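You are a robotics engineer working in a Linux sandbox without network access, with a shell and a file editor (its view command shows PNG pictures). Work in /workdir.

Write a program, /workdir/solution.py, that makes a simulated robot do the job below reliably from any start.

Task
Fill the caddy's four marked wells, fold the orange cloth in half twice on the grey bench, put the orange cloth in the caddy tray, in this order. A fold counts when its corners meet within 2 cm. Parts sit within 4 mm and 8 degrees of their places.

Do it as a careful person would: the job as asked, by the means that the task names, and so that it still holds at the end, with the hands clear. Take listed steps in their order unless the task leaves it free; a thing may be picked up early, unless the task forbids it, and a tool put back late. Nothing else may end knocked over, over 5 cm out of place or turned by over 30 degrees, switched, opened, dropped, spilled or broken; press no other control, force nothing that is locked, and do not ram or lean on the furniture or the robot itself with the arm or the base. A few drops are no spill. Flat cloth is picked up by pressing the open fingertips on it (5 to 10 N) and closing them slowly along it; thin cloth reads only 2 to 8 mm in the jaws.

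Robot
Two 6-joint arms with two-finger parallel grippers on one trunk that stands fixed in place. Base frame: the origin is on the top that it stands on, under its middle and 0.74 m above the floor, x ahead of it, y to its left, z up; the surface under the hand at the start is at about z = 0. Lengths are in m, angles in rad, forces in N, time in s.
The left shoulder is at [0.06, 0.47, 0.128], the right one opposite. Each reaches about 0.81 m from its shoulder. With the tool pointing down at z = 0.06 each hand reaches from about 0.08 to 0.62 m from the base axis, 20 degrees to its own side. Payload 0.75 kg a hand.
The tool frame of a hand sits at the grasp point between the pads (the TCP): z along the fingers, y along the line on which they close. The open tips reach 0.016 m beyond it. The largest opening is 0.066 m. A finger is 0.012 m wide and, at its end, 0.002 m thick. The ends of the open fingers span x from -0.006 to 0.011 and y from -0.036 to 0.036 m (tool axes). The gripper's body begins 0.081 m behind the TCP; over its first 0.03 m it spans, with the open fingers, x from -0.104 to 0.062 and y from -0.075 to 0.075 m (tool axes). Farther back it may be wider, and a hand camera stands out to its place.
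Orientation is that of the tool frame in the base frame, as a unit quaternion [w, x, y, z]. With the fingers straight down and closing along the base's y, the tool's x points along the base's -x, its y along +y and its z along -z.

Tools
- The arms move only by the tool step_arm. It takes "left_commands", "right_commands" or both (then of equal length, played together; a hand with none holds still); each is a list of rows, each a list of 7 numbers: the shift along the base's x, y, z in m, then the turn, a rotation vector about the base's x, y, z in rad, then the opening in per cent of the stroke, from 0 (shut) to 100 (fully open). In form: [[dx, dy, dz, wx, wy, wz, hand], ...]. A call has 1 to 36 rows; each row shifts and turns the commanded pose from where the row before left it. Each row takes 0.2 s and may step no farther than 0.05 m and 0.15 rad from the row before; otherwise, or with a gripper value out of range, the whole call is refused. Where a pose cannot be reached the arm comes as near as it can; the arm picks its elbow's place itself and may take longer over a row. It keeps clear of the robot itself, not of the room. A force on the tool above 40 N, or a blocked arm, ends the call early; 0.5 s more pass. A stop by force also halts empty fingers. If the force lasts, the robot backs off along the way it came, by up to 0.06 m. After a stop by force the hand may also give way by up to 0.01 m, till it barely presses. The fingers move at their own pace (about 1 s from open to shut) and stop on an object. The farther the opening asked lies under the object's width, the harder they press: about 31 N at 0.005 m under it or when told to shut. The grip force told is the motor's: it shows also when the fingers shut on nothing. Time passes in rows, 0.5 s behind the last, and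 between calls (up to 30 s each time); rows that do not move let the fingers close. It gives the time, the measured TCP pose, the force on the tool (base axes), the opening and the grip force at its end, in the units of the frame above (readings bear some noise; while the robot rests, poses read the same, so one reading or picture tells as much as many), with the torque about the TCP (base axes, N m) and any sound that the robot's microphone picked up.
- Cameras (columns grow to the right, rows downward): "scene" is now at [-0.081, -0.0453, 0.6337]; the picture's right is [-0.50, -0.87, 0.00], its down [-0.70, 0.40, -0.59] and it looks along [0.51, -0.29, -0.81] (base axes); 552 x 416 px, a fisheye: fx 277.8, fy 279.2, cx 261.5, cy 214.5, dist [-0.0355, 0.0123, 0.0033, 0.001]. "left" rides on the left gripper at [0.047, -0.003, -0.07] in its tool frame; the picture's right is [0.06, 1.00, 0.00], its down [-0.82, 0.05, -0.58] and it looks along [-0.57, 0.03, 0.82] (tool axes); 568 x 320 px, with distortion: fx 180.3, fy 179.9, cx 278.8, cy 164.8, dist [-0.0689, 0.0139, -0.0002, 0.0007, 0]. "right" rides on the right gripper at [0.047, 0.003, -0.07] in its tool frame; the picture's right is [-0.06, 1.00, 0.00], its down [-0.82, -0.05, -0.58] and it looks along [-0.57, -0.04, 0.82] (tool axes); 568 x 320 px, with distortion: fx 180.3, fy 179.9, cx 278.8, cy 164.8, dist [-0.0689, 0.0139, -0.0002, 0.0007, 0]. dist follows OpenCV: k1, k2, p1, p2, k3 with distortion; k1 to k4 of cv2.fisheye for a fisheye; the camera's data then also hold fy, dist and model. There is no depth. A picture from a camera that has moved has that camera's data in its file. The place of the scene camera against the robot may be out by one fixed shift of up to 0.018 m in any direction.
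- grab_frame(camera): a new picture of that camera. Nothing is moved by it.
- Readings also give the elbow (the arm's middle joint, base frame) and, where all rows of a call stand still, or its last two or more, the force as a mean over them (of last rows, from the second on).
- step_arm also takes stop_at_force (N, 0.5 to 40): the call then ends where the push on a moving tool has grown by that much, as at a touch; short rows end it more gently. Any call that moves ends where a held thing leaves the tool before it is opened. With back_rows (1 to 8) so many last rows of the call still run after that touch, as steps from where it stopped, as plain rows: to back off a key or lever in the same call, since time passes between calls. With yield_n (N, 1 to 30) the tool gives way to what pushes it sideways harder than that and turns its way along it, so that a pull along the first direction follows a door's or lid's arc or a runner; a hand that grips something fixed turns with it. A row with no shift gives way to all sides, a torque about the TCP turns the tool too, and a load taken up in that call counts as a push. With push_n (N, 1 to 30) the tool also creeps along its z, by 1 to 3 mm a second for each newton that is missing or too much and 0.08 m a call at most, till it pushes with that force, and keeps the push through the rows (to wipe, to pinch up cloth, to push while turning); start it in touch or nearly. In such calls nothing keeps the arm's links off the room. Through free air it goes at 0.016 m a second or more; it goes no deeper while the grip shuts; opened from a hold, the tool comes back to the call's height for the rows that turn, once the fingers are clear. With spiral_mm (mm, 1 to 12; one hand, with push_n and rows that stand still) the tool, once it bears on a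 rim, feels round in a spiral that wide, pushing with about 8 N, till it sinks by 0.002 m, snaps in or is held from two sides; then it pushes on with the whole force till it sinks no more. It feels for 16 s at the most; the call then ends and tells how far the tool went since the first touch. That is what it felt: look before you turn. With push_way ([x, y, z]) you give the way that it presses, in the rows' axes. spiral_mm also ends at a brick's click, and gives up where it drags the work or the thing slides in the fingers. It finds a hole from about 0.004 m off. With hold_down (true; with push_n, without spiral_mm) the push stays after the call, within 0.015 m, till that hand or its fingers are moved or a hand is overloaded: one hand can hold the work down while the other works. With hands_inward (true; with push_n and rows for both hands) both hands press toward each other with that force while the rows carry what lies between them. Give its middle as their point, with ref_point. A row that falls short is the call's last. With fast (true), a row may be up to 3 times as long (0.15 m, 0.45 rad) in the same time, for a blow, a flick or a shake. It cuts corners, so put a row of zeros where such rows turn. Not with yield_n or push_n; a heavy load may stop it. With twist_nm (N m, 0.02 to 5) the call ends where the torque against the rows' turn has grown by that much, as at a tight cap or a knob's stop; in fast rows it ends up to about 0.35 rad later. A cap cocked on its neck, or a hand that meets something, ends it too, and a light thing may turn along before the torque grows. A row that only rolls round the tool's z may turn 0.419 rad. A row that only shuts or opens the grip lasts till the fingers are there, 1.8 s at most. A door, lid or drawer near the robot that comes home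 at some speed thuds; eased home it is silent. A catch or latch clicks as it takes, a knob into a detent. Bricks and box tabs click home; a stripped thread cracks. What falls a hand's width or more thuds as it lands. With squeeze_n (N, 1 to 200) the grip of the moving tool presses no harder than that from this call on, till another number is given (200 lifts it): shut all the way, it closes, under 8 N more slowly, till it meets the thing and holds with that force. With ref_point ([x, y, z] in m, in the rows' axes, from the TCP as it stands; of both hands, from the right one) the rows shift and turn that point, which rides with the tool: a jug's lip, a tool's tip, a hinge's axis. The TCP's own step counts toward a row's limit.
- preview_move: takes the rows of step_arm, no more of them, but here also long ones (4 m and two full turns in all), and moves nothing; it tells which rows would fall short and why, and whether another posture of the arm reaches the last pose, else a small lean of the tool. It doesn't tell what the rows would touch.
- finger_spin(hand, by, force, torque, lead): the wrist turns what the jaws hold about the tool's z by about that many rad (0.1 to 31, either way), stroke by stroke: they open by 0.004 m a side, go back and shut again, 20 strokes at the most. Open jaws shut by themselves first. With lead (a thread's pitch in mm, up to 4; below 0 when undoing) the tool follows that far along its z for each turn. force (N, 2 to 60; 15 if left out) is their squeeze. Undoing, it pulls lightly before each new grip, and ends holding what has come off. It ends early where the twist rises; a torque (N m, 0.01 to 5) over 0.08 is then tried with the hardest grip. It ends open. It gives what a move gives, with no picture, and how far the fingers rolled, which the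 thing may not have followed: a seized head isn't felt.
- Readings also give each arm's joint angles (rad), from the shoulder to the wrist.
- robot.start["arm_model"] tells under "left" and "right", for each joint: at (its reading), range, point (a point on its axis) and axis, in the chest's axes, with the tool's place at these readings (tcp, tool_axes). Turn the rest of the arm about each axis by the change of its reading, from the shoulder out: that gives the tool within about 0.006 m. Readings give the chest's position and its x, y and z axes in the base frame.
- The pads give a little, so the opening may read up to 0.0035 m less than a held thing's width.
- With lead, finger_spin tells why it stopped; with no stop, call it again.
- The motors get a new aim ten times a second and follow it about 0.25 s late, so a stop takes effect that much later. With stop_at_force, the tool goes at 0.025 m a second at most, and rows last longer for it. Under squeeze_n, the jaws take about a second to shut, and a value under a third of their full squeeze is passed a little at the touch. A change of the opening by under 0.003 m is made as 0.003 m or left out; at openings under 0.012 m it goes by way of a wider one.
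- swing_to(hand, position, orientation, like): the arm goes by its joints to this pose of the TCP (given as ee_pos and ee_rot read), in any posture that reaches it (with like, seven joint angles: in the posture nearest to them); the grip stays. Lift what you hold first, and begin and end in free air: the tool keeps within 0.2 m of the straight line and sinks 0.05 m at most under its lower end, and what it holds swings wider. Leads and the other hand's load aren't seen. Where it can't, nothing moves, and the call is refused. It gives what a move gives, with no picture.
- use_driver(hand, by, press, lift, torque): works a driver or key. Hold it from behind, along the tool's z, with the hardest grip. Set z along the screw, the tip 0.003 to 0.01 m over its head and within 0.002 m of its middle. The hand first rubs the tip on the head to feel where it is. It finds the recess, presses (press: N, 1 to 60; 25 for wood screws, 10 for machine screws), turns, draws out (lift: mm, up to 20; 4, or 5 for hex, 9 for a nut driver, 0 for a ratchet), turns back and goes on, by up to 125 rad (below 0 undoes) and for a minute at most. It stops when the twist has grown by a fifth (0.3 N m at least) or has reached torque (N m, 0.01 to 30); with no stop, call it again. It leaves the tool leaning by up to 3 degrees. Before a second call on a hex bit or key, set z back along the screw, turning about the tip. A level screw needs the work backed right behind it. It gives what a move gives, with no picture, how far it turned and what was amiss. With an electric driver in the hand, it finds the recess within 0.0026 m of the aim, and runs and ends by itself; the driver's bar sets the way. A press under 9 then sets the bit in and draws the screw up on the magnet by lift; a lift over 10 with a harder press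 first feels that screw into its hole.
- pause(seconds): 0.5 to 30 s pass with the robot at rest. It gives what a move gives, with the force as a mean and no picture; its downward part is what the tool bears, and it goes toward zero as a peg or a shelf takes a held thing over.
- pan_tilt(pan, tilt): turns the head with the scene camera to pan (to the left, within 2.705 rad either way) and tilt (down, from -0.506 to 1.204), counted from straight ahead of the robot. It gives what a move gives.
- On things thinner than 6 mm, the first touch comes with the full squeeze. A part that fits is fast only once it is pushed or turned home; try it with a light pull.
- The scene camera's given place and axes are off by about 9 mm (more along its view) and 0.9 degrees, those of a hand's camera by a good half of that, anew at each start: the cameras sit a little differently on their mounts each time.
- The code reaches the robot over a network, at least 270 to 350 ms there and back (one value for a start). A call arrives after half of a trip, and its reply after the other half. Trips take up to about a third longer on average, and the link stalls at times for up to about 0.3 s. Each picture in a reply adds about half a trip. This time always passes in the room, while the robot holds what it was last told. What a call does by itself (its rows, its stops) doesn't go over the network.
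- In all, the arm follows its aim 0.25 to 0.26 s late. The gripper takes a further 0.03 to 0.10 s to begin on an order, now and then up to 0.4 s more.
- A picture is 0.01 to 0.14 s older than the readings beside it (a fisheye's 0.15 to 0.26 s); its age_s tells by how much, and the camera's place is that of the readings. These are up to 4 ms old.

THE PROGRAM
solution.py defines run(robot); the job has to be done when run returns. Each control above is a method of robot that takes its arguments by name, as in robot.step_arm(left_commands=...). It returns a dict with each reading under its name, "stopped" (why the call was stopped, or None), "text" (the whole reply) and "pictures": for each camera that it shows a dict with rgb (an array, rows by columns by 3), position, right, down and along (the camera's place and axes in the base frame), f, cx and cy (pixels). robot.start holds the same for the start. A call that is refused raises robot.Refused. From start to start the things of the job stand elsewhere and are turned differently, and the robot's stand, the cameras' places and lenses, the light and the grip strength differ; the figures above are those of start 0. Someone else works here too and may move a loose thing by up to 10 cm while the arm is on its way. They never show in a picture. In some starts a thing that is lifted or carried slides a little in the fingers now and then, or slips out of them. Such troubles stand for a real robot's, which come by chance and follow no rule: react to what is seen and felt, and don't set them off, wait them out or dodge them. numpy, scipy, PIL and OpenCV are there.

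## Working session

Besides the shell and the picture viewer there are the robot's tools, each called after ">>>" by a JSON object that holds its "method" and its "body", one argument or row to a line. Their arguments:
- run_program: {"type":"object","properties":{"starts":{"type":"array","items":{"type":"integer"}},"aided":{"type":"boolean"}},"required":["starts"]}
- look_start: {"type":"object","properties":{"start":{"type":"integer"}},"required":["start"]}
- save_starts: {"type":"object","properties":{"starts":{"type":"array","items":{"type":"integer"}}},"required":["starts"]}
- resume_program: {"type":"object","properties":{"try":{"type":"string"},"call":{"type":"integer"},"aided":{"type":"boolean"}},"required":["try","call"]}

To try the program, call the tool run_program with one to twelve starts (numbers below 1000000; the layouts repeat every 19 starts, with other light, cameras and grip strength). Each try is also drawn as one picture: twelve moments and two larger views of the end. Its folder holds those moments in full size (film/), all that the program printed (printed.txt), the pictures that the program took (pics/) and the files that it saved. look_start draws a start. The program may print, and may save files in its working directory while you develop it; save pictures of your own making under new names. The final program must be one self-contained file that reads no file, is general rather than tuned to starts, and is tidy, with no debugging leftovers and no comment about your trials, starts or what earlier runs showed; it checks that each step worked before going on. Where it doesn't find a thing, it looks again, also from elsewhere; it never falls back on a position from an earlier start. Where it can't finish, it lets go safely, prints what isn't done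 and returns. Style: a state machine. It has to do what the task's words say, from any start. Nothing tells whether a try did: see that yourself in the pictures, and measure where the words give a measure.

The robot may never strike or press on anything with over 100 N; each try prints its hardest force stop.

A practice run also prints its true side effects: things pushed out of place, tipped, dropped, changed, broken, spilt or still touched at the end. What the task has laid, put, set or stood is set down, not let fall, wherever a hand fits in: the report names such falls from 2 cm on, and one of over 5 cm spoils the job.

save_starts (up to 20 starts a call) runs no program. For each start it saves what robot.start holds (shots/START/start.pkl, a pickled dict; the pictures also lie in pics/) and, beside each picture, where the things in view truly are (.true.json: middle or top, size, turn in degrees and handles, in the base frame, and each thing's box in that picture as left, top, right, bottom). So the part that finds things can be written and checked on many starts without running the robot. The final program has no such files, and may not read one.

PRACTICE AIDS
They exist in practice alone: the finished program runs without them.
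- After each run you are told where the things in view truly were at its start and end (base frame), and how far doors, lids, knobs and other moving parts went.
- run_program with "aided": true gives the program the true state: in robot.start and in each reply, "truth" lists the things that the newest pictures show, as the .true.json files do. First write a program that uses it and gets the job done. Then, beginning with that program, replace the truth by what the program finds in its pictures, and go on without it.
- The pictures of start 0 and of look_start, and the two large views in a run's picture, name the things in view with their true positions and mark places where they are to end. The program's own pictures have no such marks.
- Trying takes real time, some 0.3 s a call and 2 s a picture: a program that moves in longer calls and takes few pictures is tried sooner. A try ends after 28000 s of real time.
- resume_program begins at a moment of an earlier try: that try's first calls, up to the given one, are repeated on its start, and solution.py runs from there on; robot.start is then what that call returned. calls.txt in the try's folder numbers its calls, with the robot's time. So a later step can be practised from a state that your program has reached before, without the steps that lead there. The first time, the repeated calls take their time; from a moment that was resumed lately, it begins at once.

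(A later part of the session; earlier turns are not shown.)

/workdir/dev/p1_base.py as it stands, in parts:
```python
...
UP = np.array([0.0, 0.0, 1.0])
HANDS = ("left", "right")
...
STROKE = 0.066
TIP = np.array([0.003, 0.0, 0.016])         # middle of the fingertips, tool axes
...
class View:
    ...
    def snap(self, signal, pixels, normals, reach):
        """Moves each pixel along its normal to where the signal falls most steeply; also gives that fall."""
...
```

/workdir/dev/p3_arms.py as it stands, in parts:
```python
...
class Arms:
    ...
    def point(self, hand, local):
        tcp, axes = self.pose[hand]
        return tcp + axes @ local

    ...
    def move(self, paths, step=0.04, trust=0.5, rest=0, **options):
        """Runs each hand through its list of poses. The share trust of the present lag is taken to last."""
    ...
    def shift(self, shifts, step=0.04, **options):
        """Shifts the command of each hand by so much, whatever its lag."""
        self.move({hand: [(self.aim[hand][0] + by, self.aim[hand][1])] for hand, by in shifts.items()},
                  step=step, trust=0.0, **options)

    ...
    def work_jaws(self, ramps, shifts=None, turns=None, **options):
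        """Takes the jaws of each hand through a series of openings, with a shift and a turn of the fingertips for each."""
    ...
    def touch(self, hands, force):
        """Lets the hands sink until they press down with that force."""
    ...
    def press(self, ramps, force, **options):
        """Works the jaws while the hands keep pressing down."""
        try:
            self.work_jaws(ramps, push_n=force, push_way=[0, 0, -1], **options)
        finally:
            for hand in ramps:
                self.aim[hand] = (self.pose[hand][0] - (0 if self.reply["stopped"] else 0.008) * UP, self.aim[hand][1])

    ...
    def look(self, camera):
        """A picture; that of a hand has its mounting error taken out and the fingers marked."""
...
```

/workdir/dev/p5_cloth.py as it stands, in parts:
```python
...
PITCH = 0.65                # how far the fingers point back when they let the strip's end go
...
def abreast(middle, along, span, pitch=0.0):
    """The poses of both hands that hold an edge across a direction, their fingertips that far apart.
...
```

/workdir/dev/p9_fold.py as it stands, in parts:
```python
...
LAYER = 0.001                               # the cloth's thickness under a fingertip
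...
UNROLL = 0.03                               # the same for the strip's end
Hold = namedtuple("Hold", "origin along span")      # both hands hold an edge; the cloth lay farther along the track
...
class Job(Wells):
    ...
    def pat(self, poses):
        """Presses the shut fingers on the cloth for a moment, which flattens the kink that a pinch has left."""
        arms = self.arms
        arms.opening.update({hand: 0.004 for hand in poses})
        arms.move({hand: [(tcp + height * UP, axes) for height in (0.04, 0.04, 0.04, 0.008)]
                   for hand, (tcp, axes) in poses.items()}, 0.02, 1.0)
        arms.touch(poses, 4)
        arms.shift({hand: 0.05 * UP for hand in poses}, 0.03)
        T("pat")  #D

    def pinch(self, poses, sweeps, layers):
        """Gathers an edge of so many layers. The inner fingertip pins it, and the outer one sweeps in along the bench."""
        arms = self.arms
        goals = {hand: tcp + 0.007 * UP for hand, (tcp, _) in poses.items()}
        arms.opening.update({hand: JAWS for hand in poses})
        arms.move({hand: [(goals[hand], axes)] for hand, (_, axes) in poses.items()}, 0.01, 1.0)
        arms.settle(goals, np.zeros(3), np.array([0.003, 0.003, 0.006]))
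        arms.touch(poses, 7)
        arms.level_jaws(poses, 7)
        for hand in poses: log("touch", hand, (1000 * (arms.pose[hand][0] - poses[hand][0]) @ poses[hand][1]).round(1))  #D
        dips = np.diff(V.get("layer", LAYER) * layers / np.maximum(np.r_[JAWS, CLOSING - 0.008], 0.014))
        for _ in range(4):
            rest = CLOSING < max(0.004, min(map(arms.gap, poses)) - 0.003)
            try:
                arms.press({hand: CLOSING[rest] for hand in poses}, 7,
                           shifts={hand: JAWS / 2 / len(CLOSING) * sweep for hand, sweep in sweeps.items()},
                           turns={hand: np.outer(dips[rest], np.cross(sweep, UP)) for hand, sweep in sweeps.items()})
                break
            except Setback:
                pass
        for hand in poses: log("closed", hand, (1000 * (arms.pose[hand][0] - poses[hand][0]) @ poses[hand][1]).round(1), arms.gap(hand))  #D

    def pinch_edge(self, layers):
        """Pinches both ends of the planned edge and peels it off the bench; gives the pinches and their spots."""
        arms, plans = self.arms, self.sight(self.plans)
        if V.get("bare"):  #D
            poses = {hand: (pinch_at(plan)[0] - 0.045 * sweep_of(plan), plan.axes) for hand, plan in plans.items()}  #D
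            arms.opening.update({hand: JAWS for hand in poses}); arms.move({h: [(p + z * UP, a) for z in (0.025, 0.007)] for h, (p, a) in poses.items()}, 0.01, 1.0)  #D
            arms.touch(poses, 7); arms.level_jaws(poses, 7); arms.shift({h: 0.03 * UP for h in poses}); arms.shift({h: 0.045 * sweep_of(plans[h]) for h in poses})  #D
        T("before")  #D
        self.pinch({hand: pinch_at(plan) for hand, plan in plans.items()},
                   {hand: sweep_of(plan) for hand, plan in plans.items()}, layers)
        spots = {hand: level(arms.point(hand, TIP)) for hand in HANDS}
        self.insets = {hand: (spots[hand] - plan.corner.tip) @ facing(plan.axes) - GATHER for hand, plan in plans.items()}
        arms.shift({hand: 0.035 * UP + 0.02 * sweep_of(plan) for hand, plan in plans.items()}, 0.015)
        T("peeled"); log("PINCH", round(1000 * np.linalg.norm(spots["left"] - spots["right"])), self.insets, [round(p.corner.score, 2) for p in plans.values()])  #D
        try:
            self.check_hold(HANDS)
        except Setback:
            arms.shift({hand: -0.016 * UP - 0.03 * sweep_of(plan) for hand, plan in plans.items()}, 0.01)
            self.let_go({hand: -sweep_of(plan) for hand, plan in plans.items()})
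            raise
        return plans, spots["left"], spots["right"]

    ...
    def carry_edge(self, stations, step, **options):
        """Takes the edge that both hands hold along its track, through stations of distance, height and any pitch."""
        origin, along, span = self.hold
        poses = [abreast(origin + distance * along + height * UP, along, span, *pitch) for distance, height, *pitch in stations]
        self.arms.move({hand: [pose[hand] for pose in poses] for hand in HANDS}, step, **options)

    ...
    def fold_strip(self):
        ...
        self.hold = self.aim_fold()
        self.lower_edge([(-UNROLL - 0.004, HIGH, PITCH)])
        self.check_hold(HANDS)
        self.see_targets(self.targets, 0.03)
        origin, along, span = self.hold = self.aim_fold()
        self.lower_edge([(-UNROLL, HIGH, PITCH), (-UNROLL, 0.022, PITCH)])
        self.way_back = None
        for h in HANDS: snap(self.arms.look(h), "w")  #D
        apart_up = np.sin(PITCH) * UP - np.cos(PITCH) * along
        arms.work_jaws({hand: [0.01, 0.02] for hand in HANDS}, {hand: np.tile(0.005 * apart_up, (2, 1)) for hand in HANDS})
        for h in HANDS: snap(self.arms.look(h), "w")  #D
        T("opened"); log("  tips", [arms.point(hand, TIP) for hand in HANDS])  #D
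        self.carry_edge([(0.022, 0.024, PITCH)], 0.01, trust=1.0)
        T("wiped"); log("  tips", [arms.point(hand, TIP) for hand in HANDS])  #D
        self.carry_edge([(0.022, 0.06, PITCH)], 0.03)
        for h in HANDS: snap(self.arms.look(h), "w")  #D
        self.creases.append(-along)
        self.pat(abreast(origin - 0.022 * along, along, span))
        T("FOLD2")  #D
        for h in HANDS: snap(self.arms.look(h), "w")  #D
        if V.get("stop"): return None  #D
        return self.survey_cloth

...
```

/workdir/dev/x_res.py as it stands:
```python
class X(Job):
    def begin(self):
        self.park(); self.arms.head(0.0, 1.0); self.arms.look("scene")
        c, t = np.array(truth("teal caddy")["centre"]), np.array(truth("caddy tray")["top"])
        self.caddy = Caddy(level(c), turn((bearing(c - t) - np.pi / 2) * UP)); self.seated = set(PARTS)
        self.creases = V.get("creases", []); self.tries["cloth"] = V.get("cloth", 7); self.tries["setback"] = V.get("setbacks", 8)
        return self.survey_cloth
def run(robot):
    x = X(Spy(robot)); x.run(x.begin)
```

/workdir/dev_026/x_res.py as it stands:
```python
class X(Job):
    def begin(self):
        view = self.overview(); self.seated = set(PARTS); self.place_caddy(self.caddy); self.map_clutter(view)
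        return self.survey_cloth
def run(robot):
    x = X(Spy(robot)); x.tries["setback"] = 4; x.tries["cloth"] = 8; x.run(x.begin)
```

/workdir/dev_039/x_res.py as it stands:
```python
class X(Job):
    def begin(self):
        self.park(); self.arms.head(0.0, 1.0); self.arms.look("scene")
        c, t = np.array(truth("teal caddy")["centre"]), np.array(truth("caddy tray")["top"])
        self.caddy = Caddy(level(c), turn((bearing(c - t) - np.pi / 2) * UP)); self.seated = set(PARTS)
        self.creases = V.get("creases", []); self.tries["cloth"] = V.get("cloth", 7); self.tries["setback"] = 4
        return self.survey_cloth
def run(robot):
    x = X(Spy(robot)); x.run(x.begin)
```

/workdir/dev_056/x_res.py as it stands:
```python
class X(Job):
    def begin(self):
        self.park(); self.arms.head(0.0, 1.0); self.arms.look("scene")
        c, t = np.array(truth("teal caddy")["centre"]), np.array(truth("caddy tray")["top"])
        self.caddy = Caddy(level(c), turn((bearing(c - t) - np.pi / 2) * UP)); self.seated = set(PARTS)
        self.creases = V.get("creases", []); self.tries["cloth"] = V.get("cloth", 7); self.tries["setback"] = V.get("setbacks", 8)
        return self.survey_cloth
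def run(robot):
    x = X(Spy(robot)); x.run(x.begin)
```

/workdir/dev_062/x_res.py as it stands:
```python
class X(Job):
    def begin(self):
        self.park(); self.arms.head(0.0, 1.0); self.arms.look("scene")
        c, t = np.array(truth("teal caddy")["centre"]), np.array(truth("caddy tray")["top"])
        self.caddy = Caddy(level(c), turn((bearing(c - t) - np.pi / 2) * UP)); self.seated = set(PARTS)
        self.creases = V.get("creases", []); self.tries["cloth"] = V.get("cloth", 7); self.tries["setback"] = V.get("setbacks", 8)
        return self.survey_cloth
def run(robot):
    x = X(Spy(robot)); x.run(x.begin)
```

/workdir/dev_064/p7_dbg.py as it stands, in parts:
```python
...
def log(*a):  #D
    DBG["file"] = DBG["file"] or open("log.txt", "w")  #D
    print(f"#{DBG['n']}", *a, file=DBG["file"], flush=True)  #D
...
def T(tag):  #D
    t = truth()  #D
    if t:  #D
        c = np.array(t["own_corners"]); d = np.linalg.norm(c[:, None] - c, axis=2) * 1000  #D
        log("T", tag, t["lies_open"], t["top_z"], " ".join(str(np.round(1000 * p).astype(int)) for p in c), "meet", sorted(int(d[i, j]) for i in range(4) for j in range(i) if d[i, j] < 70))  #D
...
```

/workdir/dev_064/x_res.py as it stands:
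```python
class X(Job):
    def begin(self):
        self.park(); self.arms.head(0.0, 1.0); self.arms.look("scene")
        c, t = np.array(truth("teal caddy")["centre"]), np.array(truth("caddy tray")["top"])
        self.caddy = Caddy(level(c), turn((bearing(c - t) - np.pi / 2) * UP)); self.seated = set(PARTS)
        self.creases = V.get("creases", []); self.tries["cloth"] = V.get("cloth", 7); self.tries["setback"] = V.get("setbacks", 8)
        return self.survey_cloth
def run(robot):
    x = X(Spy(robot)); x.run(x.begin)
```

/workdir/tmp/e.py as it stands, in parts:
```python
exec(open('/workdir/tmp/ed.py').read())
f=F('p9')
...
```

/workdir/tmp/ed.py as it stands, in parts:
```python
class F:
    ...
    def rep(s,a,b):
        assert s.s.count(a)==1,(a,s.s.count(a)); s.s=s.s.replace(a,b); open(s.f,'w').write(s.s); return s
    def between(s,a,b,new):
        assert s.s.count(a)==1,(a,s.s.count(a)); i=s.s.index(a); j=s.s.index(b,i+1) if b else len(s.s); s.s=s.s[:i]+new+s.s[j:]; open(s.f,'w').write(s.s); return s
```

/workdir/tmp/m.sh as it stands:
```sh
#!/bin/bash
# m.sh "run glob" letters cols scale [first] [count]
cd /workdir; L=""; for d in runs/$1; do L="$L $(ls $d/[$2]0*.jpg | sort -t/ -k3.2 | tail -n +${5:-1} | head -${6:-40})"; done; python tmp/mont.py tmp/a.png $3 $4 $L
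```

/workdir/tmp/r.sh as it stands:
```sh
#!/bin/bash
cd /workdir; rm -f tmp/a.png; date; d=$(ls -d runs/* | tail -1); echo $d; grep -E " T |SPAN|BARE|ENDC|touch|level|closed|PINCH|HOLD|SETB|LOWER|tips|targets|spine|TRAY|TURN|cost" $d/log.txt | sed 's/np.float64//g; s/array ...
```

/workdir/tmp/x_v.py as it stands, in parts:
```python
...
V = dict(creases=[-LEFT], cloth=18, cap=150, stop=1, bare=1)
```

View /workdir/tmp/a.png

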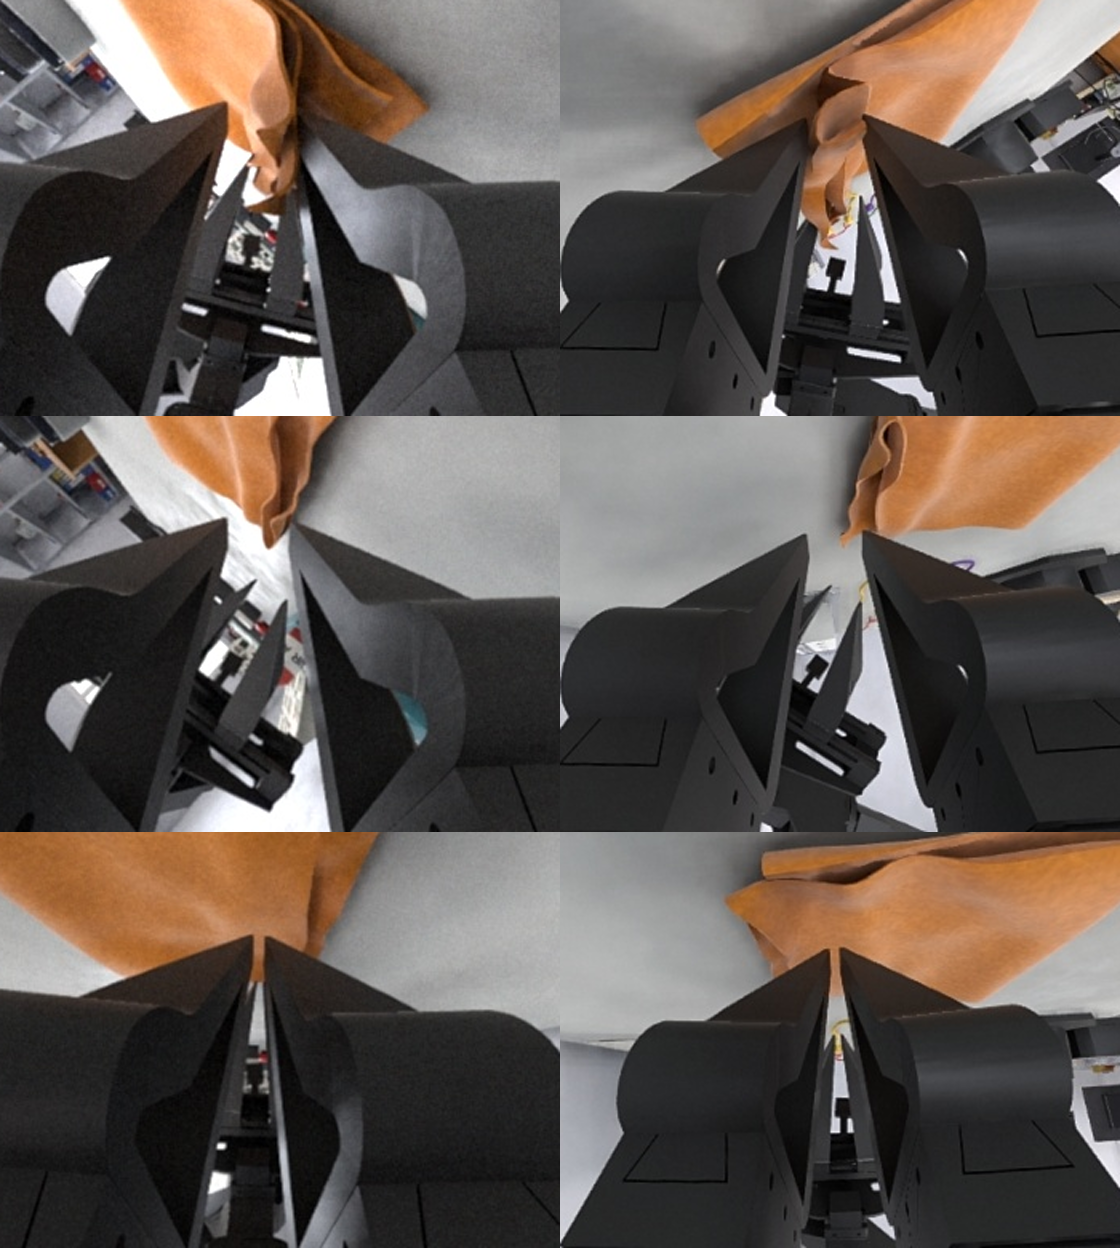

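```bash
cd /workdir; cat > tmp/e1.py <<'E'
exec(open('/workdir/tmp/ed.py').read())
f=F('p9')
f.rep('''        self.carry_edge([(0.022, 0.024, PITCH)], 0.01, trust=1.0)
        T("wiped"); log("  tips", [arms.point(hand, TIP) for hand in HANDS])  #D
''','''        for distance, trust in ((-UNROLL, 0.0), (-0.015, 1.0), (0.0, 1.0), (0.022, 1.0)):
            self.carry_edge([(distance, V.get("wipe", 0.015), PITCH)], 0.008, trust=trust)
            T("wipe"); log("  tips", [arms.point(hand, TIP) for hand in HANDS])  #D
        T("wiped")  #D
''')
f.between('        if V.get("bare"):  #D','        T("before")  #D','')
f.rep('V.get("layer", LAYER)','LAYER')
E
cat tmp/ed.py; python tmp/e1.py; grep -n 'T("before")' -B3 -A3 dev/p9*.py | head -30; tmp/rel.sh "dict(creases=[-LEFT], cloth=18, cap=150, stop=1)" x_res.py
```

```text
class F:
    def __init__(s,n): s.f='/workdir/dev/'+[x for x in __import__('os').listdir('/workdir/dev') if x.startswith(n) and x.endswith('.py')][0]; s.s=open(s.f).read()
    def rep(s,a,b):
        assert s.s.count(a)==1,(a,s.s.count(a)); s.s=s.s.replace(a,b); open(s.f,'w').write(s.s); return s
    def between(s,a,b,new):
        assert s.s.count(a)==1,(a,s.s.count(a)); i=s.s.index(a); j=s.s.index(b,i+1) if b else len(s.s); s.s=s.s[:i]+new+s.s[j:]; open(s.f,'w').write(s.s); return s
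163-    def pinch_edge(self, layers):
164-        """Pinches both ends of the planned edge and peels it off the bench; gives the pinches and their spots."""
165-        arms, plans = self.arms, self.sight(self.plans)
166:        T("before")  #D
167-        self.pinch({hand: pinch_at(plan) for hand, plan in plans.items()},
168-                   {hand: sweep_of(plan) for hand, plan in plans.items()}, layers)
169-        spots = {hand: level(arms.point(hand, TIP)) for hand in HANDS}
--
496-            raise Setback("the folded cloth is not where it was")
497-        spot = edge.middle + (np.median(spine @ edge.out) + JAWS / 2 - SPINE_BITE) * edge.out
498-        axes = turn(np.cross(self.tilt(hand, spot, axes), UP)) @ axes
499:        T("before")  #D
500-        self.pinch({hand: (spot - axes @ TIP, axes)}, {hand: -edge.out}, 4)
501-        arms.shift({hand: 0.03 * UP}, 0.015)
502-        T("pinched"); snap(arms.look(hand), "w")  #D
2130 solution.py
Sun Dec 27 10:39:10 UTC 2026
```

>>> {"method": "resume_program", "body": {
  "try": "031_start7",
  "call": 251,
  "aided": true
}}

```text
start 7: the program ran to its end; ended at 550 s after 55 calls; force stops 0; side effects: none; picture: runs/071_start7/film.png
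truly, at the start (base frame, m): teal caddy middle [0.529, -0.148, 0.014], turned 85.0 degrees; small spray bottle middle [0.457, 0.096, 0.05], turned 63.0 degrees; lens brush middle [0.273, -0.11, 0.048], turned 42.0 degrees; swab tube middle [0.235, -0.026, 0.04], turned -132.0 degrees; air duster can middle [0.123, -0.139, 0.05], turned 26.0 degrees; orange cloth middle [0.307, 0.12, 0.019], its own corners [[0.244, 0.206, 0.03], [0.286, 0.12, 0.001], [0.255, 0.084, 0.006], [0.375, 0.183, 0.001]], 26% lying open; grey bench top [0.341, -0.025, 0.0], turned -90.0 degrees; caddy tray top [0.557, -0.151, 0.004], turned 85.0 degrees; white panel meter middle [0.326, -0.36, 0.021], turned -90.0 degrees; black panel meter middle [0.246, -0.36, 0.021], turned -90.0 degrees; grey panel meter middle [0.406, -0.36, 0.021], turned -90.0 degrees; yellow patch lead middle [0.326, 0.434, 0.003]; purple patch lead middle [0.238, 0.434, 0.003]; black pointer knob middle [0.298, -0.438, 0.01], turned -90.0 degrees; red mushroom head middle [0.364, -0.438, 0.013], turned -90.0 degrees; blue pointer knob middle [0.237, -0.438, 0.01], turned -90.0 degrees
truly, at the end (base frame, m): teal caddy middle [0.528, -0.149, 0.014], turned 84.0 degrees; small spray bottle middle [0.423, -0.214, 0.054], turned 43.0 degrees; lens brush middle [0.428, -0.163, 0.052], turned 48.0 degrees; swab tube middle [0.433, -0.117, 0.044], turned -123.0 degrees; air duster can middle [0.437, -0.067, 0.054], turned 7.0 degrees; orange cloth middle [0.316, 0.153, 0.005], its own corners [[0.386, 0.225, 0.008], [0.359, 0.22, 0.016], [0.369, 0.222, 0.001], [0.363, 0.227, 0.003]], 27% lying open; grey bench top [0.341, -0.025, 0.0], turned -90.0 degrees; yellow patch lead middle [0.326, 0.434, 0.003]; purple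 patch lead middle [0.238, 0.434, 0.003]; yellow network plug middle [0.347, 0.569, 0.007], turned 0.0 degrees; yellow network plug middle [0.305, 0.569, 0.007], turned 0.0 degrees; purple network plug middle [0.259, 0.569, 0.007], turned 0.0 degrees; purple network plug middle [0.217, 0.569, 0.007], turned 0.0 degrees; red network plug middle [0.347, 0.651, 0.007], turned -180.0 degrees
Not done: the cloth is not in the tray
```

```bash
cd /workdir; tmp/r.sh
```

```text
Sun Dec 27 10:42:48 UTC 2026
runs/071_start7
#7 ENDCOST 3.2409721216721077 [0.2602 0.1359 0.    ] [0.9993 0.0361 0.    ] [0.22  0.125 0.   ] 2.765651601292953
#13 T before 0.49 0.018 [252 206   3] [251 205   1] [526 214   6] [520 213  11] meet [2, 7]
#20 level left [(4.8), (6.3)] 3.1 miss -0.025 y_z 0.042
#20 level right [(4.4), (5.7)] 3.1 miss -0.022 y_z -0.032
#20 touch left [-0.3  0.2  0.2]
#20 touch right [-6.  -4.6  4.4]
#21 closed left [-4.  23.9  2.9] 0.0025
#21 closed right [ -8.8 -22.4   6.3] 0.0036
#22 T peeled 0.41 0.043 [295 207  35] [297 202  23] [521 214   5] [515 213  11] meet [8, 13]
#22 PINCH 66 {'left': (0.02316405491029322), 'right': (0.029352730421588254)} [(0.93), (0.88)]
#22 HOLD left 0.0025 32.9 (1, ([ 1, 15, -4]))
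#22 HOLD right 0.0036 32.8 (1, ([-1, 92,  7]))
#23 T up 0.39 0.065 [316 206  57] [316 201  45] [521 214   5] [515 213  11] meet [8, 12]
#23 HOLD left 0.0025 32.7 (1, ([ 0, 15, -3]))
#23 HOLD right 0.0036 32.8 (1, ([-6, 90, -1]))
#24 BARE 0.0 0.2222222222222222
#25 T over 0.25 0.059 [324 206  51] [320 201  41] [368 222   5] [362 221  10] meet [7, 11, 55, 57, 63, 65]
#29 LOWER [((0.85), ([0.3647, 0.2241, 0.    ]), (2, ([ 3, -2,  5]))), ((0.54), ([0.3829, 0.1   , 0.    ]), (2, ([-15, 122,   5])))]
#31 T down 0.24 0.057 [339 213  51] [334 207  42] [368 222   5] [362 221  10] meet [7, 11, 44, 47, 52, 55]
#31   tips [([0.3369, 0.193 , 0.0401]), ([0.3458, 0.1279, 0.039 ])] [0.0023, 0.0034]
#31 HOLD left 0.0023 33.0 (1, ([-3, 14,  2]))
#31 HOLD right 0.0034 33.0 (1, ([-12,  79,   3]))
#33 LOWER [((0.88), ([0.3634, 0.2256, 0.    ]), (2, ([ 5, -4,  5]))), ((0.82), ([0.3787, 0.0986, 0.    ]), (3, ([-17, 122,  10])))]
#35 T down 0.24 0.042 [339 215  32] [334 209  24] [368 222   5] [362 222  11] meet [8, 11, 31, 33, 40, 41]
#35   tips [([0.3356, 0.1947, 0.0213]), ([0.3435, 0.1299, 0.0234])] [0.0023, 0.0034]
#40 T opened 0.24 0.04 [328 215  38] [326 212  24] [368 222   4] [362 224  10] meet [8, 14, 40, 44, 47, 52]
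#40   tips [([0.3306, 0.1947, 0.0217]), ([0.3376, 0.1266, 0.0134])]
#41 T wipe 0.24 0.036 [329 218  33] [325 212  22] [368 222   3] [362 225   9] meet [9, 13, 41, 41, 48, 49]
#41   tips [([0.3328, 0.195 , 0.016 ]), ([0.3416, 0.1286, 0.0153])]
#42 T wipe 0.24 0.037 [369 220  37] [349 216  27] [368 222   1] [362 226   8] meet [10, 22, 25, 30, 32, 36]
#42   tips [([0.3534, 0.1945, 0.0139]), ([0.3586, 0.1324, 0.0134])]
#43 T wipe 0.25 0.031 [379 220  31] [355 216  25] [369 223   2] [364 226   8] meet [8, 21, 25, 27, 28, 30]
#43   tips [([0.3672, 0.1975, 0.0159]), ([0.3758, 0.1319, 0.0062])]
#44 T wipe 0.26 0.028 [384 225  13] [359 219  19] [369 223   2] [364 227   4] meet [6, 17, 18, 20, 22, 26]
#44   tips [([0.3875, 0.2009, 0.0139]), ([0.3965, 0.1344, 0.0254])]
#44 T wiped 0.26 0.028 [384 225  13] [359 219  19] [369 223   2] [364 227   4] meet [6, 17, 18, 20, 22, 26]
#53 T pat 0.27 0.025 [386 225   8] [359 220  16] [369 222   1] [363 227   3] meet [8, 15, 18, 18, 23, 28]
#53 T FOLD2 0.27 0.025 [386 225   8] [359 220  16] [369 222   1] [363 227   3] meet [8, 15, 18, 18, 23, 28]
#55 T LAST 0.27 0.025 [386 225   8] [359 220  16] [369 222   1] [363 227   3] meet [8, 15, 18, 18, 23, 28]
```

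```bash
cd /workdir; ls runs/071_start7 runs/071_start7/film; python - <<'E'
import cv2,numpy as np,glob
d='runs/071_start7/'
fs=sorted(glob.glob(d+'w0*.jpg'))[-4:]
ims=[cv2.resize(cv2.imread(f)[0:260,110:460],None,fx=1.6,fy=1.6,interpolation=cv2.INTER_CUBIC) for f in fs]
cv2.imwrite('tmp/a.png',np.vstack([np.hstack(ims[i:i+2]) for i in (0,2)]))
E
```

```text
runs/071_start7:
calls.txt
data.pkl
film
film.png
h0009.jpg
h0010.jpg
h0012.jpg
h0013.jpg
h0028.jpg
h0029.jpg
h0032.jpg
h0033.jpg
log.txt
pics
printed.txt
s0007.jpg
solution.py
w0024.jpg
w0026.jpg
w0027.jpg
w0036.jpg
w0037.jpg
w0039.jpg
w0040.jpg
w0046.jpg
w0047.jpg
w0054.jpg
w0055.jpg

runs/071_start7/film:
00_481s.png
01_481s.png
02_481s.png
03_485s.png
04_485s.png
05_487s.png
06_487s.png
07_518s.png
08_518s.png
09_546s.png
10_546s.png
11_550s.png
```

View /workdir/tmp/a.png

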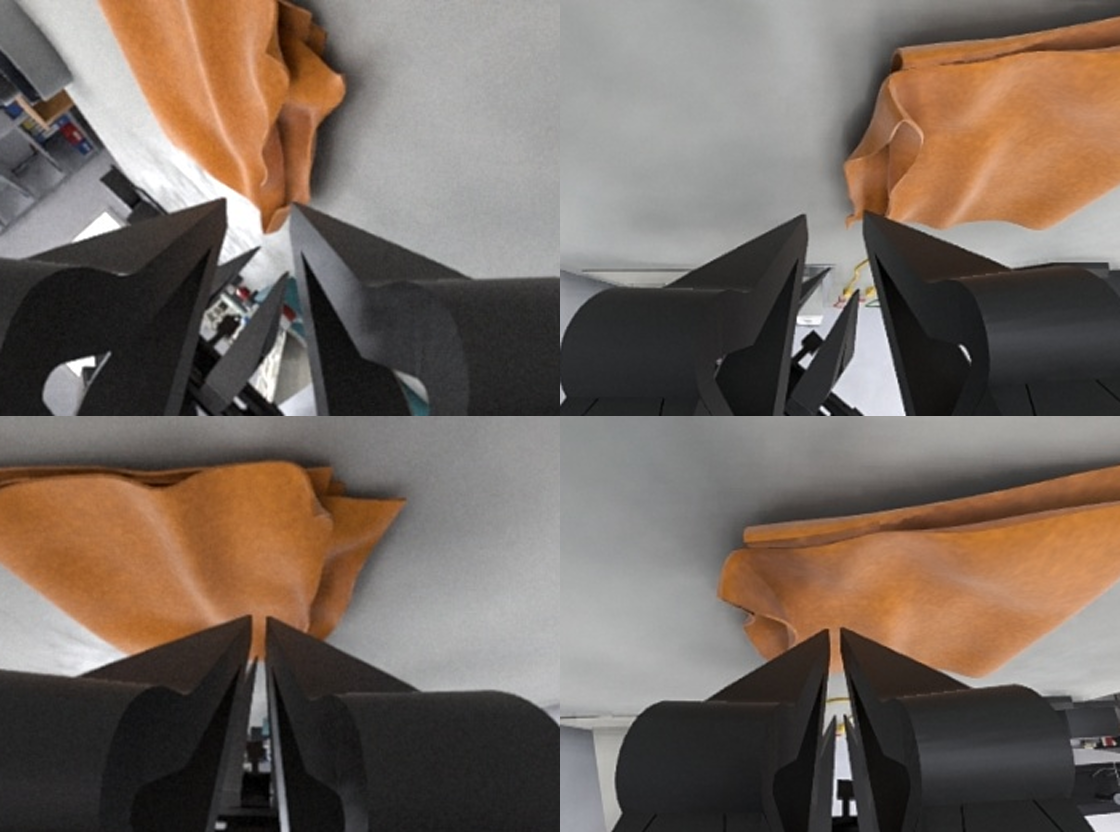

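```bash
cd /workdir; cat > tmp/e1.py <<'E'
exec(open('/workdir/tmp/ed.py').read())
f=F('p9')
f.rep('''        self.pat(abreast(origin - 0.022 * along, along, span))
        T("FOLD2")  #D
''','''        for distance in (0.06, 0.046, 0.032, 0.018, 0.006):
            self.pat(abreast(origin - distance * along, along, span + 0.024))
            snap(self.arms.look("left"), "w")  #D
        T("FOLD2")  #D
''')
f.rep('''        for distance, trust in ((-UNROLL, 0.0), (-0.015, 1.0), (0.0, 1.0), (0.022, 1.0)):
            self.carry_edge([(distance, V.get("wipe", 0.015), PITCH)], 0.008, trust=trust)
            T("wipe"); log("  tips", [arms.point(hand, TIP) for hand in HANDS])  #D
        T("wiped")  #D
''','''        self.carry_edge([(-UNROLL, 0.016, PITCH), (0.022, 0.016, PITCH)], 0.008, trust=0.0)
        T("wiped"); log("  tips", [arms.point(hand, TIP) for hand in HANDS])  #D
''')
f.rep('''        arms.touch(poses, 4)
        arms.shift({hand: 0.05''','''        arms.touch(poses, 4)
        T("pressed"); log("  tips", [arms.point(hand, TIP) for hand in HANDS])  #D
        arms.shift({hand: 0.05''')
E
python tmp/e1.py; tmp/rel.sh "dict(creases=[-LEFT], cloth=18, cap=150, stop=1)" x_res.py
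```

```text
2131 solution.py
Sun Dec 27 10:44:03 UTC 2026
```

>>> {"method": "resume_program", "body": {
  "try": "031_start7",
  "call": 251,
  "aided": true
}}

```text
start 7: the program ran to its end; ended at 588 s after 81 calls; force stops 0; side effects: none; picture: runs/072_start7/film.png
truly, at the start (base frame, m): teal caddy middle [0.529, -0.148, 0.014], turned 85.0 degrees; small spray bottle middle [0.457, 0.096, 0.05], turned 63.0 degrees; lens brush middle [0.273, -0.11, 0.048], turned 42.0 degrees; swab tube middle [0.235, -0.026, 0.04], turned -132.0 degrees; air duster can middle [0.123, -0.139, 0.05], turned 26.0 degrees; orange cloth middle [0.307, 0.12, 0.019], its own corners [[0.244, 0.206, 0.03], [0.286, 0.12, 0.001], [0.255, 0.084, 0.006], [0.375, 0.183, 0.001]], 26% lying open; grey bench top [0.341, -0.025, 0.0], turned -90.0 degrees; caddy tray top [0.557, -0.151, 0.004], turned 85.0 degrees; white panel meter middle [0.326, -0.36, 0.021], turned -90.0 degrees; black panel meter middle [0.246, -0.36, 0.021], turned -90.0 degrees; grey panel meter middle [0.406, -0.36, 0.021], turned -90.0 degrees; yellow patch lead middle [0.326, 0.434, 0.003]; purple patch lead middle [0.238, 0.434, 0.003]; black pointer knob middle [0.298, -0.438, 0.01], turned -90.0 degrees; red mushroom head middle [0.364, -0.438, 0.013], turned -90.0 degrees; blue pointer knob middle [0.237, -0.438, 0.01], turned -90.0 degrees
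truly, at the end (base frame, m): teal caddy middle [0.528, -0.149, 0.014], turned 84.0 degrees; small spray bottle middle [0.423, -0.214, 0.054], turned 43.0 degrees; lens brush middle [0.428, -0.163, 0.052], turned 48.0 degrees; swab tube middle [0.433, -0.117, 0.044], turned -123.0 degrees; air duster can middle [0.437, -0.067, 0.054], turned 7.0 degrees; orange cloth middle [0.308, 0.152, 0.005], its own corners [[0.385, 0.218, 0.009], [0.352, 0.214, 0.022], [0.366, 0.218, 0.002], [0.36, 0.224, 0.005]], 27% lying open; grey bench top [0.341, -0.025, 0.0], turned -90.0 degrees; yellow patch lead middle [0.326, 0.434, 0.003]; purple patch lead middle [0.238, 0.434, 0.003]; yellow network plug middle [0.347, 0.569, 0.007], turned 0.0 degrees; yellow network plug middle [0.305, 0.569, 0.007], turned 0.0 degrees; purple network plug middle [0.259, 0.569, 0.007], turned 0.0 degrees; purple network plug middle [0.217, 0.569, 0.007], turned 0.0 degrees; red network plug middle [0.347, 0.651, 0.007], turned -180.0 degrees; red network plug middle [0.305, 0.651, 0.007], turned -180.0 degrees; green network plug middle [0.259, 0.651, 0.007], turned 180.0 degrees
Not done: the cloth is not in the tray
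```

```bash
cd /workdir; tmp/r.sh | sed -n '1,2p;17,$p'; python - <<'E'
import cv2,numpy as np,glob
d=sorted(glob.glob('runs/*'))[-1]+'/'
fs=sorted(glob.glob(d+'w0*.jpg'))[-7:-1]
ims=[cv2.resize(cv2.imread(f)[0:200,110:460],None,fx=1.5,fy=1.5,interpolation=cv2.INTER_CUBIC) for f in fs]
cv2.imwrite('tmp/a.png',np.vstack([np.hstack(ims[i:i+2]) for i in (0,2,4)]))
E
```

```text
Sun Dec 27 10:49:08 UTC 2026
runs/072_start7
#23 HOLD right 0.0038 32.8 (1, ([-8, 89, -4]))
#24 BARE 0.0 0.2222222222222222
#25 T over 0.25 0.058 [322 204  49] [316 199  40] [363 225   5] [357 224  10] meet [7, 11, 56, 56, 63, 64]
#29 LOWER [((0.87), ([0.3595, 0.227 , 0.    ]), (2, ([ 4, -2,  5]))), ((0.52), ([0.3823, 0.1049, 0.    ]), (2, ([-19, 120,   5])))]
#31 T down 0.24 0.059 [333 215  49] [324 208  42] [363 225   5] [358 224  10] meet [7, 13, 47, 49, 54, 56]
#31   tips [([0.3323, 0.1965, 0.0402]), ([0.3436, 0.131 , 0.0388])] [0.0025, 0.0036]
#31 HOLD left 0.0025 32.7 (1, ([-8, 11,  2]))
#31 HOLD right 0.0036 32.9 (1, ([-20,  77,   3]))
#33 LOWER [((0.87), ([0.358 , 0.2291, 0.    ]), (2, ([ 5, -4,  5]))), ((0.75), ([0.3792, 0.1042, 0.    ]), (2, ([-16, 121,   5])))]
#35 T down 0.24 0.043 [334 216  31] [325 210  24] [363 225   5] [357 226  11] meet [8, 12, 32, 38, 39, 45]
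#35   tips [([0.3325, 0.1975, 0.0222]), ([0.3434, 0.1312, 0.0228])] [0.0025, 0.0036]
#40 T opened 0.24 0.039 [323 215  37] [315 210  24] [363 226   4] [357 228  10] meet [8, 16, 45, 47, 53, 54]
#40   tips [([0.3264, 0.197 , 0.0213]), ([0.3366, 0.128 , 0.0124])]
#41 T wiped 0.26 0.029 [381 225  10] [349 219  24] [363 226   2] [357 230   8] meet [9, 19, 21, 24, 27, 35]
#41   tips [([0.3824, 0.2037, 0.0152]), ([0.3931, 0.1407, 0.017 ])]
#49 T pressed 0.25 0.032 [382 225  11] [350 219  24] [364 225   2] [357 229   7] meet [9, 20, 20, 25, 26, 35]
#49   tips [([0.3068, 0.2034, 0.0064]), ([0.3209, 0.119 , 0.0044])]
#50 T pat 0.26 0.031 [382 223   9] [349 218  24] [363 224   2] [357 228   7] meet [8, 20, 21, 25, 26, 36]
#56 T pressed 0.26 0.027 [382 223  10] [348 217  23] [364 223   4] [357 228   6] meet [8, 18, 22, 25, 25, 36]
#56   tips [([0.3191, 0.203 , 0.0062]), ([0.3317, 0.1236, 0.0043])]
#57 T pat 0.26 0.028 [381 223   8] [348 219  24] [363 223   2] [357 228   6] meet [8, 18, 22, 24, 26, 36]
#63 T pressed 0.26 0.024 [382 223  11] [347 218  18] [363 222   4] [357 227   4] meet [7, 19, 20, 21, 26, 36]
#63   tips [([0.3343, 0.2052, 0.0061]), ([0.348 , 0.1245, 0.0049])]
#64 T pat 0.27 0.026 [382 222   8] [349 218  22] [364 221   2] [357 226   5] meet [9, 19, 20, 25, 25, 36]
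#70 T pressed 0.27 0.017 [383 219  16] [348 217   4] [366 220   0] [360 225   1] meet [7, 14, 18, 23, 28, 37]
#70   tips [([0.3477, 0.2077, 0.0065]), ([0.3617, 0.1269, 0.0056])]
#71 T pat 0.27 0.022 [384 219   9] [351 216  22] [365 220   2] [359 225   5] meet [8, 20, 20, 24, 26, 35]
#77 T pressed 0.27 0.017 [384 218  14] [347 215   4] [366 219   0] [360 224   1] meet [7, 16, 19, 22, 27, 38]
#77   tips [([0.3576, 0.2106, 0.0059]), ([0.3728, 0.1277, 0.0033])]
#78 T pat 0.27 0.022 [385 218   9] [352 214  22] [366 218   2] [360 224   5] meet [9, 20, 21, 24, 26, 35]
#79 T FOLD2 0.27 0.022 [385 218   9] [352 214  22] [366 218   2] [360 224   5] meet [9, 20, 21, 24, 26, 35]
#81 T LAST 0.27 0.022 [385 218   9] [352 214  22] [366 218   2] [360 224   5] meet [9, 20, 21, 24, 26, 35]
```

View /workdir/tmp/a.png

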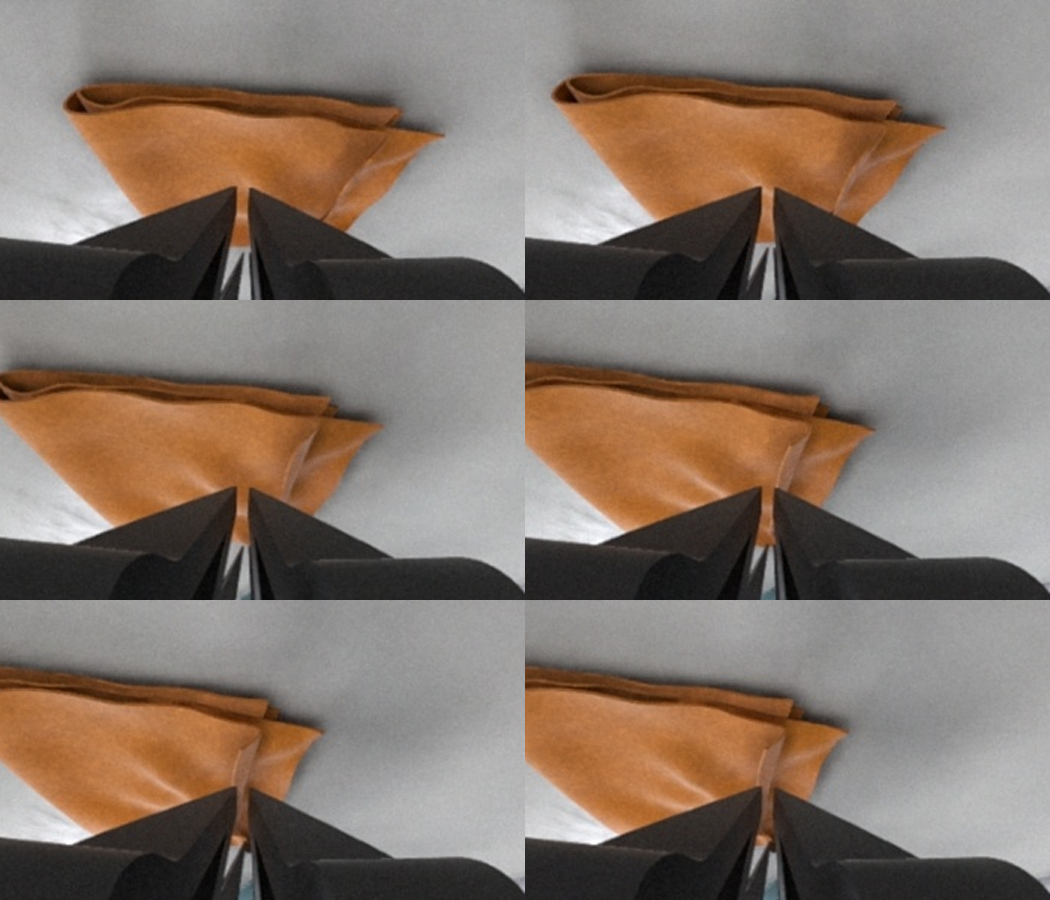

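```bash
cd /workdir; cat > tmp/e1.py <<'E'
exec(open('/workdir/tmp/ed.py').read())
f=F('p9')
f.between('''        apart_up = np.sin(PITCH)''','''        T("FOLD2")  #D''','''        lower = np.cos(PITCH) * along - np.sin(PITCH) * UP
        arms.work_jaws({hand: [0.01, 0.02, 0.03] for hand in HANDS}, {hand: np.tile(V.get("lower", 0.002) * lower, (3, 1)) for hand in HANDS})
        for h in HANDS: snap(self.arms.look(h), "w")  #D
        T("opened"); log("  tips", [arms.point(hand, TIP) for hand in HANDS])  #D
        arms.shift({hand: 0.05 * UP + 0.02 * along for hand in HANDS}, 0.02)
        T("wiped")  #D
        for h in HANDS: snap(self.arms.look(h), "w")  #D
        self.creases.append(-along)
        self.iron(Hold(origin - 0.055 * along, along, span + 0.02))
''')
f.rep('''    def pinch(self, poses''','''    def iron(self, hold):
        """Pins the layers with one fingertip and strokes the other out over their hem, which a pinch has left curled."""
        arms, poses = self.arms, abreast(*hold, -0.06)
        arms.opening.update({hand: 0.004 for hand in HANDS})
        arms.move({hand: [(tcp + height * UP, axes) for height in (0.05, 0.05, 0.05, 0.012)]
                   for hand, (tcp, axes) in poses.items()}, 0.02, 1.0)
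        arms.touch(HANDS, 5)
        T("pressed"); log("  tips", [arms.point(hand, TIP) for hand in HANDS])  #D
        for h in HANDS: snap(self.arms.look(h), "w")  #D
        ramp = np.linspace(0.004, STROKE, 11)[1:]
        arms.press({hand: ramp for hand in HANDS}, 5, shifts={hand: (ramp[1] - ramp[0]) / 2 * hold.along for hand in HANDS})
        T("ironed"); log("  tips", [arms.point(hand, TIP) for hand in HANDS])  #D
        for h in HANDS: snap(self.arms.look(h), "w")  #D
        arms.shift({hand: 0.05 * UP for hand in HANDS}, 0.03)

    def pinch(self, poses''')
E
python tmp/e1.py; cat > tmp/w.py <<'E'
import cv2,numpy as np,glob,sys
d=sorted(glob.glob('/workdir/runs/*'))[-1]+'/'
n=int(sys.argv[1]); fs=sorted(glob.glob(d+'w0*.jpg'))[-n:]
ims=[cv2.resize(cv2.imread(f)[20:250,100:470],None,fx=1.3,fy=1.3,interpolation=cv2.INTER_CUBIC) for f in fs]
cv2.imwrite('/workdir/tmp/a.png',np.vstack([np.hstack(ims[i:i+2]) for i in range(0,n,2)]))
E
tmp/rel.sh "dict(creases=[-LEFT], cloth=18, cap=150, stop=1)" x_res.py
```

```text
2143 solution.py
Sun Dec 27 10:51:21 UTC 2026
```

>>> {"method": "resume_program", "body": {
  "try": "031_start7",
  "call": 251,
  "aided": true
}}

```text
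start 7: the program ran to its end; ended at 549 s after 40 calls; force stops 0; side effects: none; picture: runs/073_start7/film.png
truly, at the start (base frame, m): teal caddy middle [0.529, -0.148, 0.014], turned 85.0 degrees; small spray bottle middle [0.457, 0.096, 0.05], turned 63.0 degrees; lens brush middle [0.273, -0.11, 0.048], turned 42.0 degrees; swab tube middle [0.235, -0.026, 0.04], turned -132.0 degrees; air duster can middle [0.123, -0.139, 0.05], turned 26.0 degrees; orange cloth middle [0.307, 0.12, 0.019], its own corners [[0.244, 0.206, 0.03], [0.286, 0.12, 0.001], [0.255, 0.084, 0.006], [0.375, 0.183, 0.001]], 26% lying open; grey bench top [0.341, -0.025, 0.0], turned -90.0 degrees; caddy tray top [0.557, -0.151, 0.004], turned 85.0 degrees; white panel meter middle [0.326, -0.36, 0.021], turned -90.0 degrees; black panel meter middle [0.246, -0.36, 0.021], turned -90.0 degrees; grey panel meter middle [0.406, -0.36, 0.021], turned -90.0 degrees; yellow patch lead middle [0.326, 0.434, 0.003]; purple patch lead middle [0.238, 0.434, 0.003]; black pointer knob middle [0.298, -0.438, 0.01], turned -90.0 degrees; red mushroom head middle [0.364, -0.438, 0.013], turned -90.0 degrees; blue pointer knob middle [0.237, -0.438, 0.01], turned -90.0 degrees
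truly, at the end (base frame, m): teal caddy middle [0.528, -0.149, 0.014], turned 84.0 degrees; small spray bottle middle [0.423, -0.214, 0.054], turned 43.0 degrees; lens brush middle [0.428, -0.163, 0.052], turned 48.0 degrees; swab tube middle [0.433, -0.117, 0.044], turned -123.0 degrees; air duster can middle [0.437, -0.067, 0.054], turned 7.0 degrees; orange cloth middle [0.33, 0.13, 0.003], its own corners [[0.199, 0.19, 0.015], [0.202, 0.186, 0.001], [0.468, 0.194, 0.006], [0.465, 0.191, 0.01]], 47% lying open; grey bench top [0.341, -0.025, 0.0], turned -90.0 degrees; caddy tray top [0.556, -0.151, 0.004], turned 84.0 degrees; purple patch lead middle [0.238, 0.434, 0.003]; yellow patch lead middle [0.326, 0.434, 0.003]
Not done: the cloth is not folded twice; the cloth is not in the tray
```

```bash
cd /workdir; tmp/r.sh | sed -n '1,2p;17,$p'; python tmp/w.py 8
```

```text
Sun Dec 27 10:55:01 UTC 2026
runs/073_start7
#23 HOLD right 0.0053 4.1 (1, ([-6, 90,  0]))
#24 BARE 0.0 0.2222222222222222
#25 T over 0.24 0.06 [326 210  60] [321 201  43] [354 234   6] [351 231  10] meet [5, 19, 53, 59, 59, 65]
#28 LOWER unseen
#28 SETBACK the strip's other end is not in sight
#30 T opened 0.47 0.023 [101 198  19] [110 196   1] [354 234   6] [352 231  10] meet [5, 20]
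#34 ENDCOST inf [0.1126 0.1358 0.    ] [0.9915 0.1298 0.    ] [0.22  0.125 0.   ] 2.765651601292953
#34 TURN -7 [0.249  0.1536 0.    ] [0.3575 0.125  0.    ]
#34   costs [(6.3), (1.0)]
#40 T LAST 0.47 0.016 [199 190  15] [202 186   1] [468 194   6] [465 191  10] meet [5, 14]Traceback (most recent call last):
  File "/workdir/tmp/w.py", line 5, in <module>
    cv2.imwrite('/workdir/tmp/a.png',np.vstack([np.hstack(ims[i:i+2]) for i in range(0,n,2)]))
                                                ~~~~~~~~~^^^^^^^^^^^^
    return _nx.concatenate(arrs, 1, dtype=dtype, casting=casting)
           ~~~~~~~~~~~~~~~^^^^^^^^^^^^^^^^^^^^^^^^^^^^^^^^^^^^^^^
ValueError: need at least one array to concatenate
```

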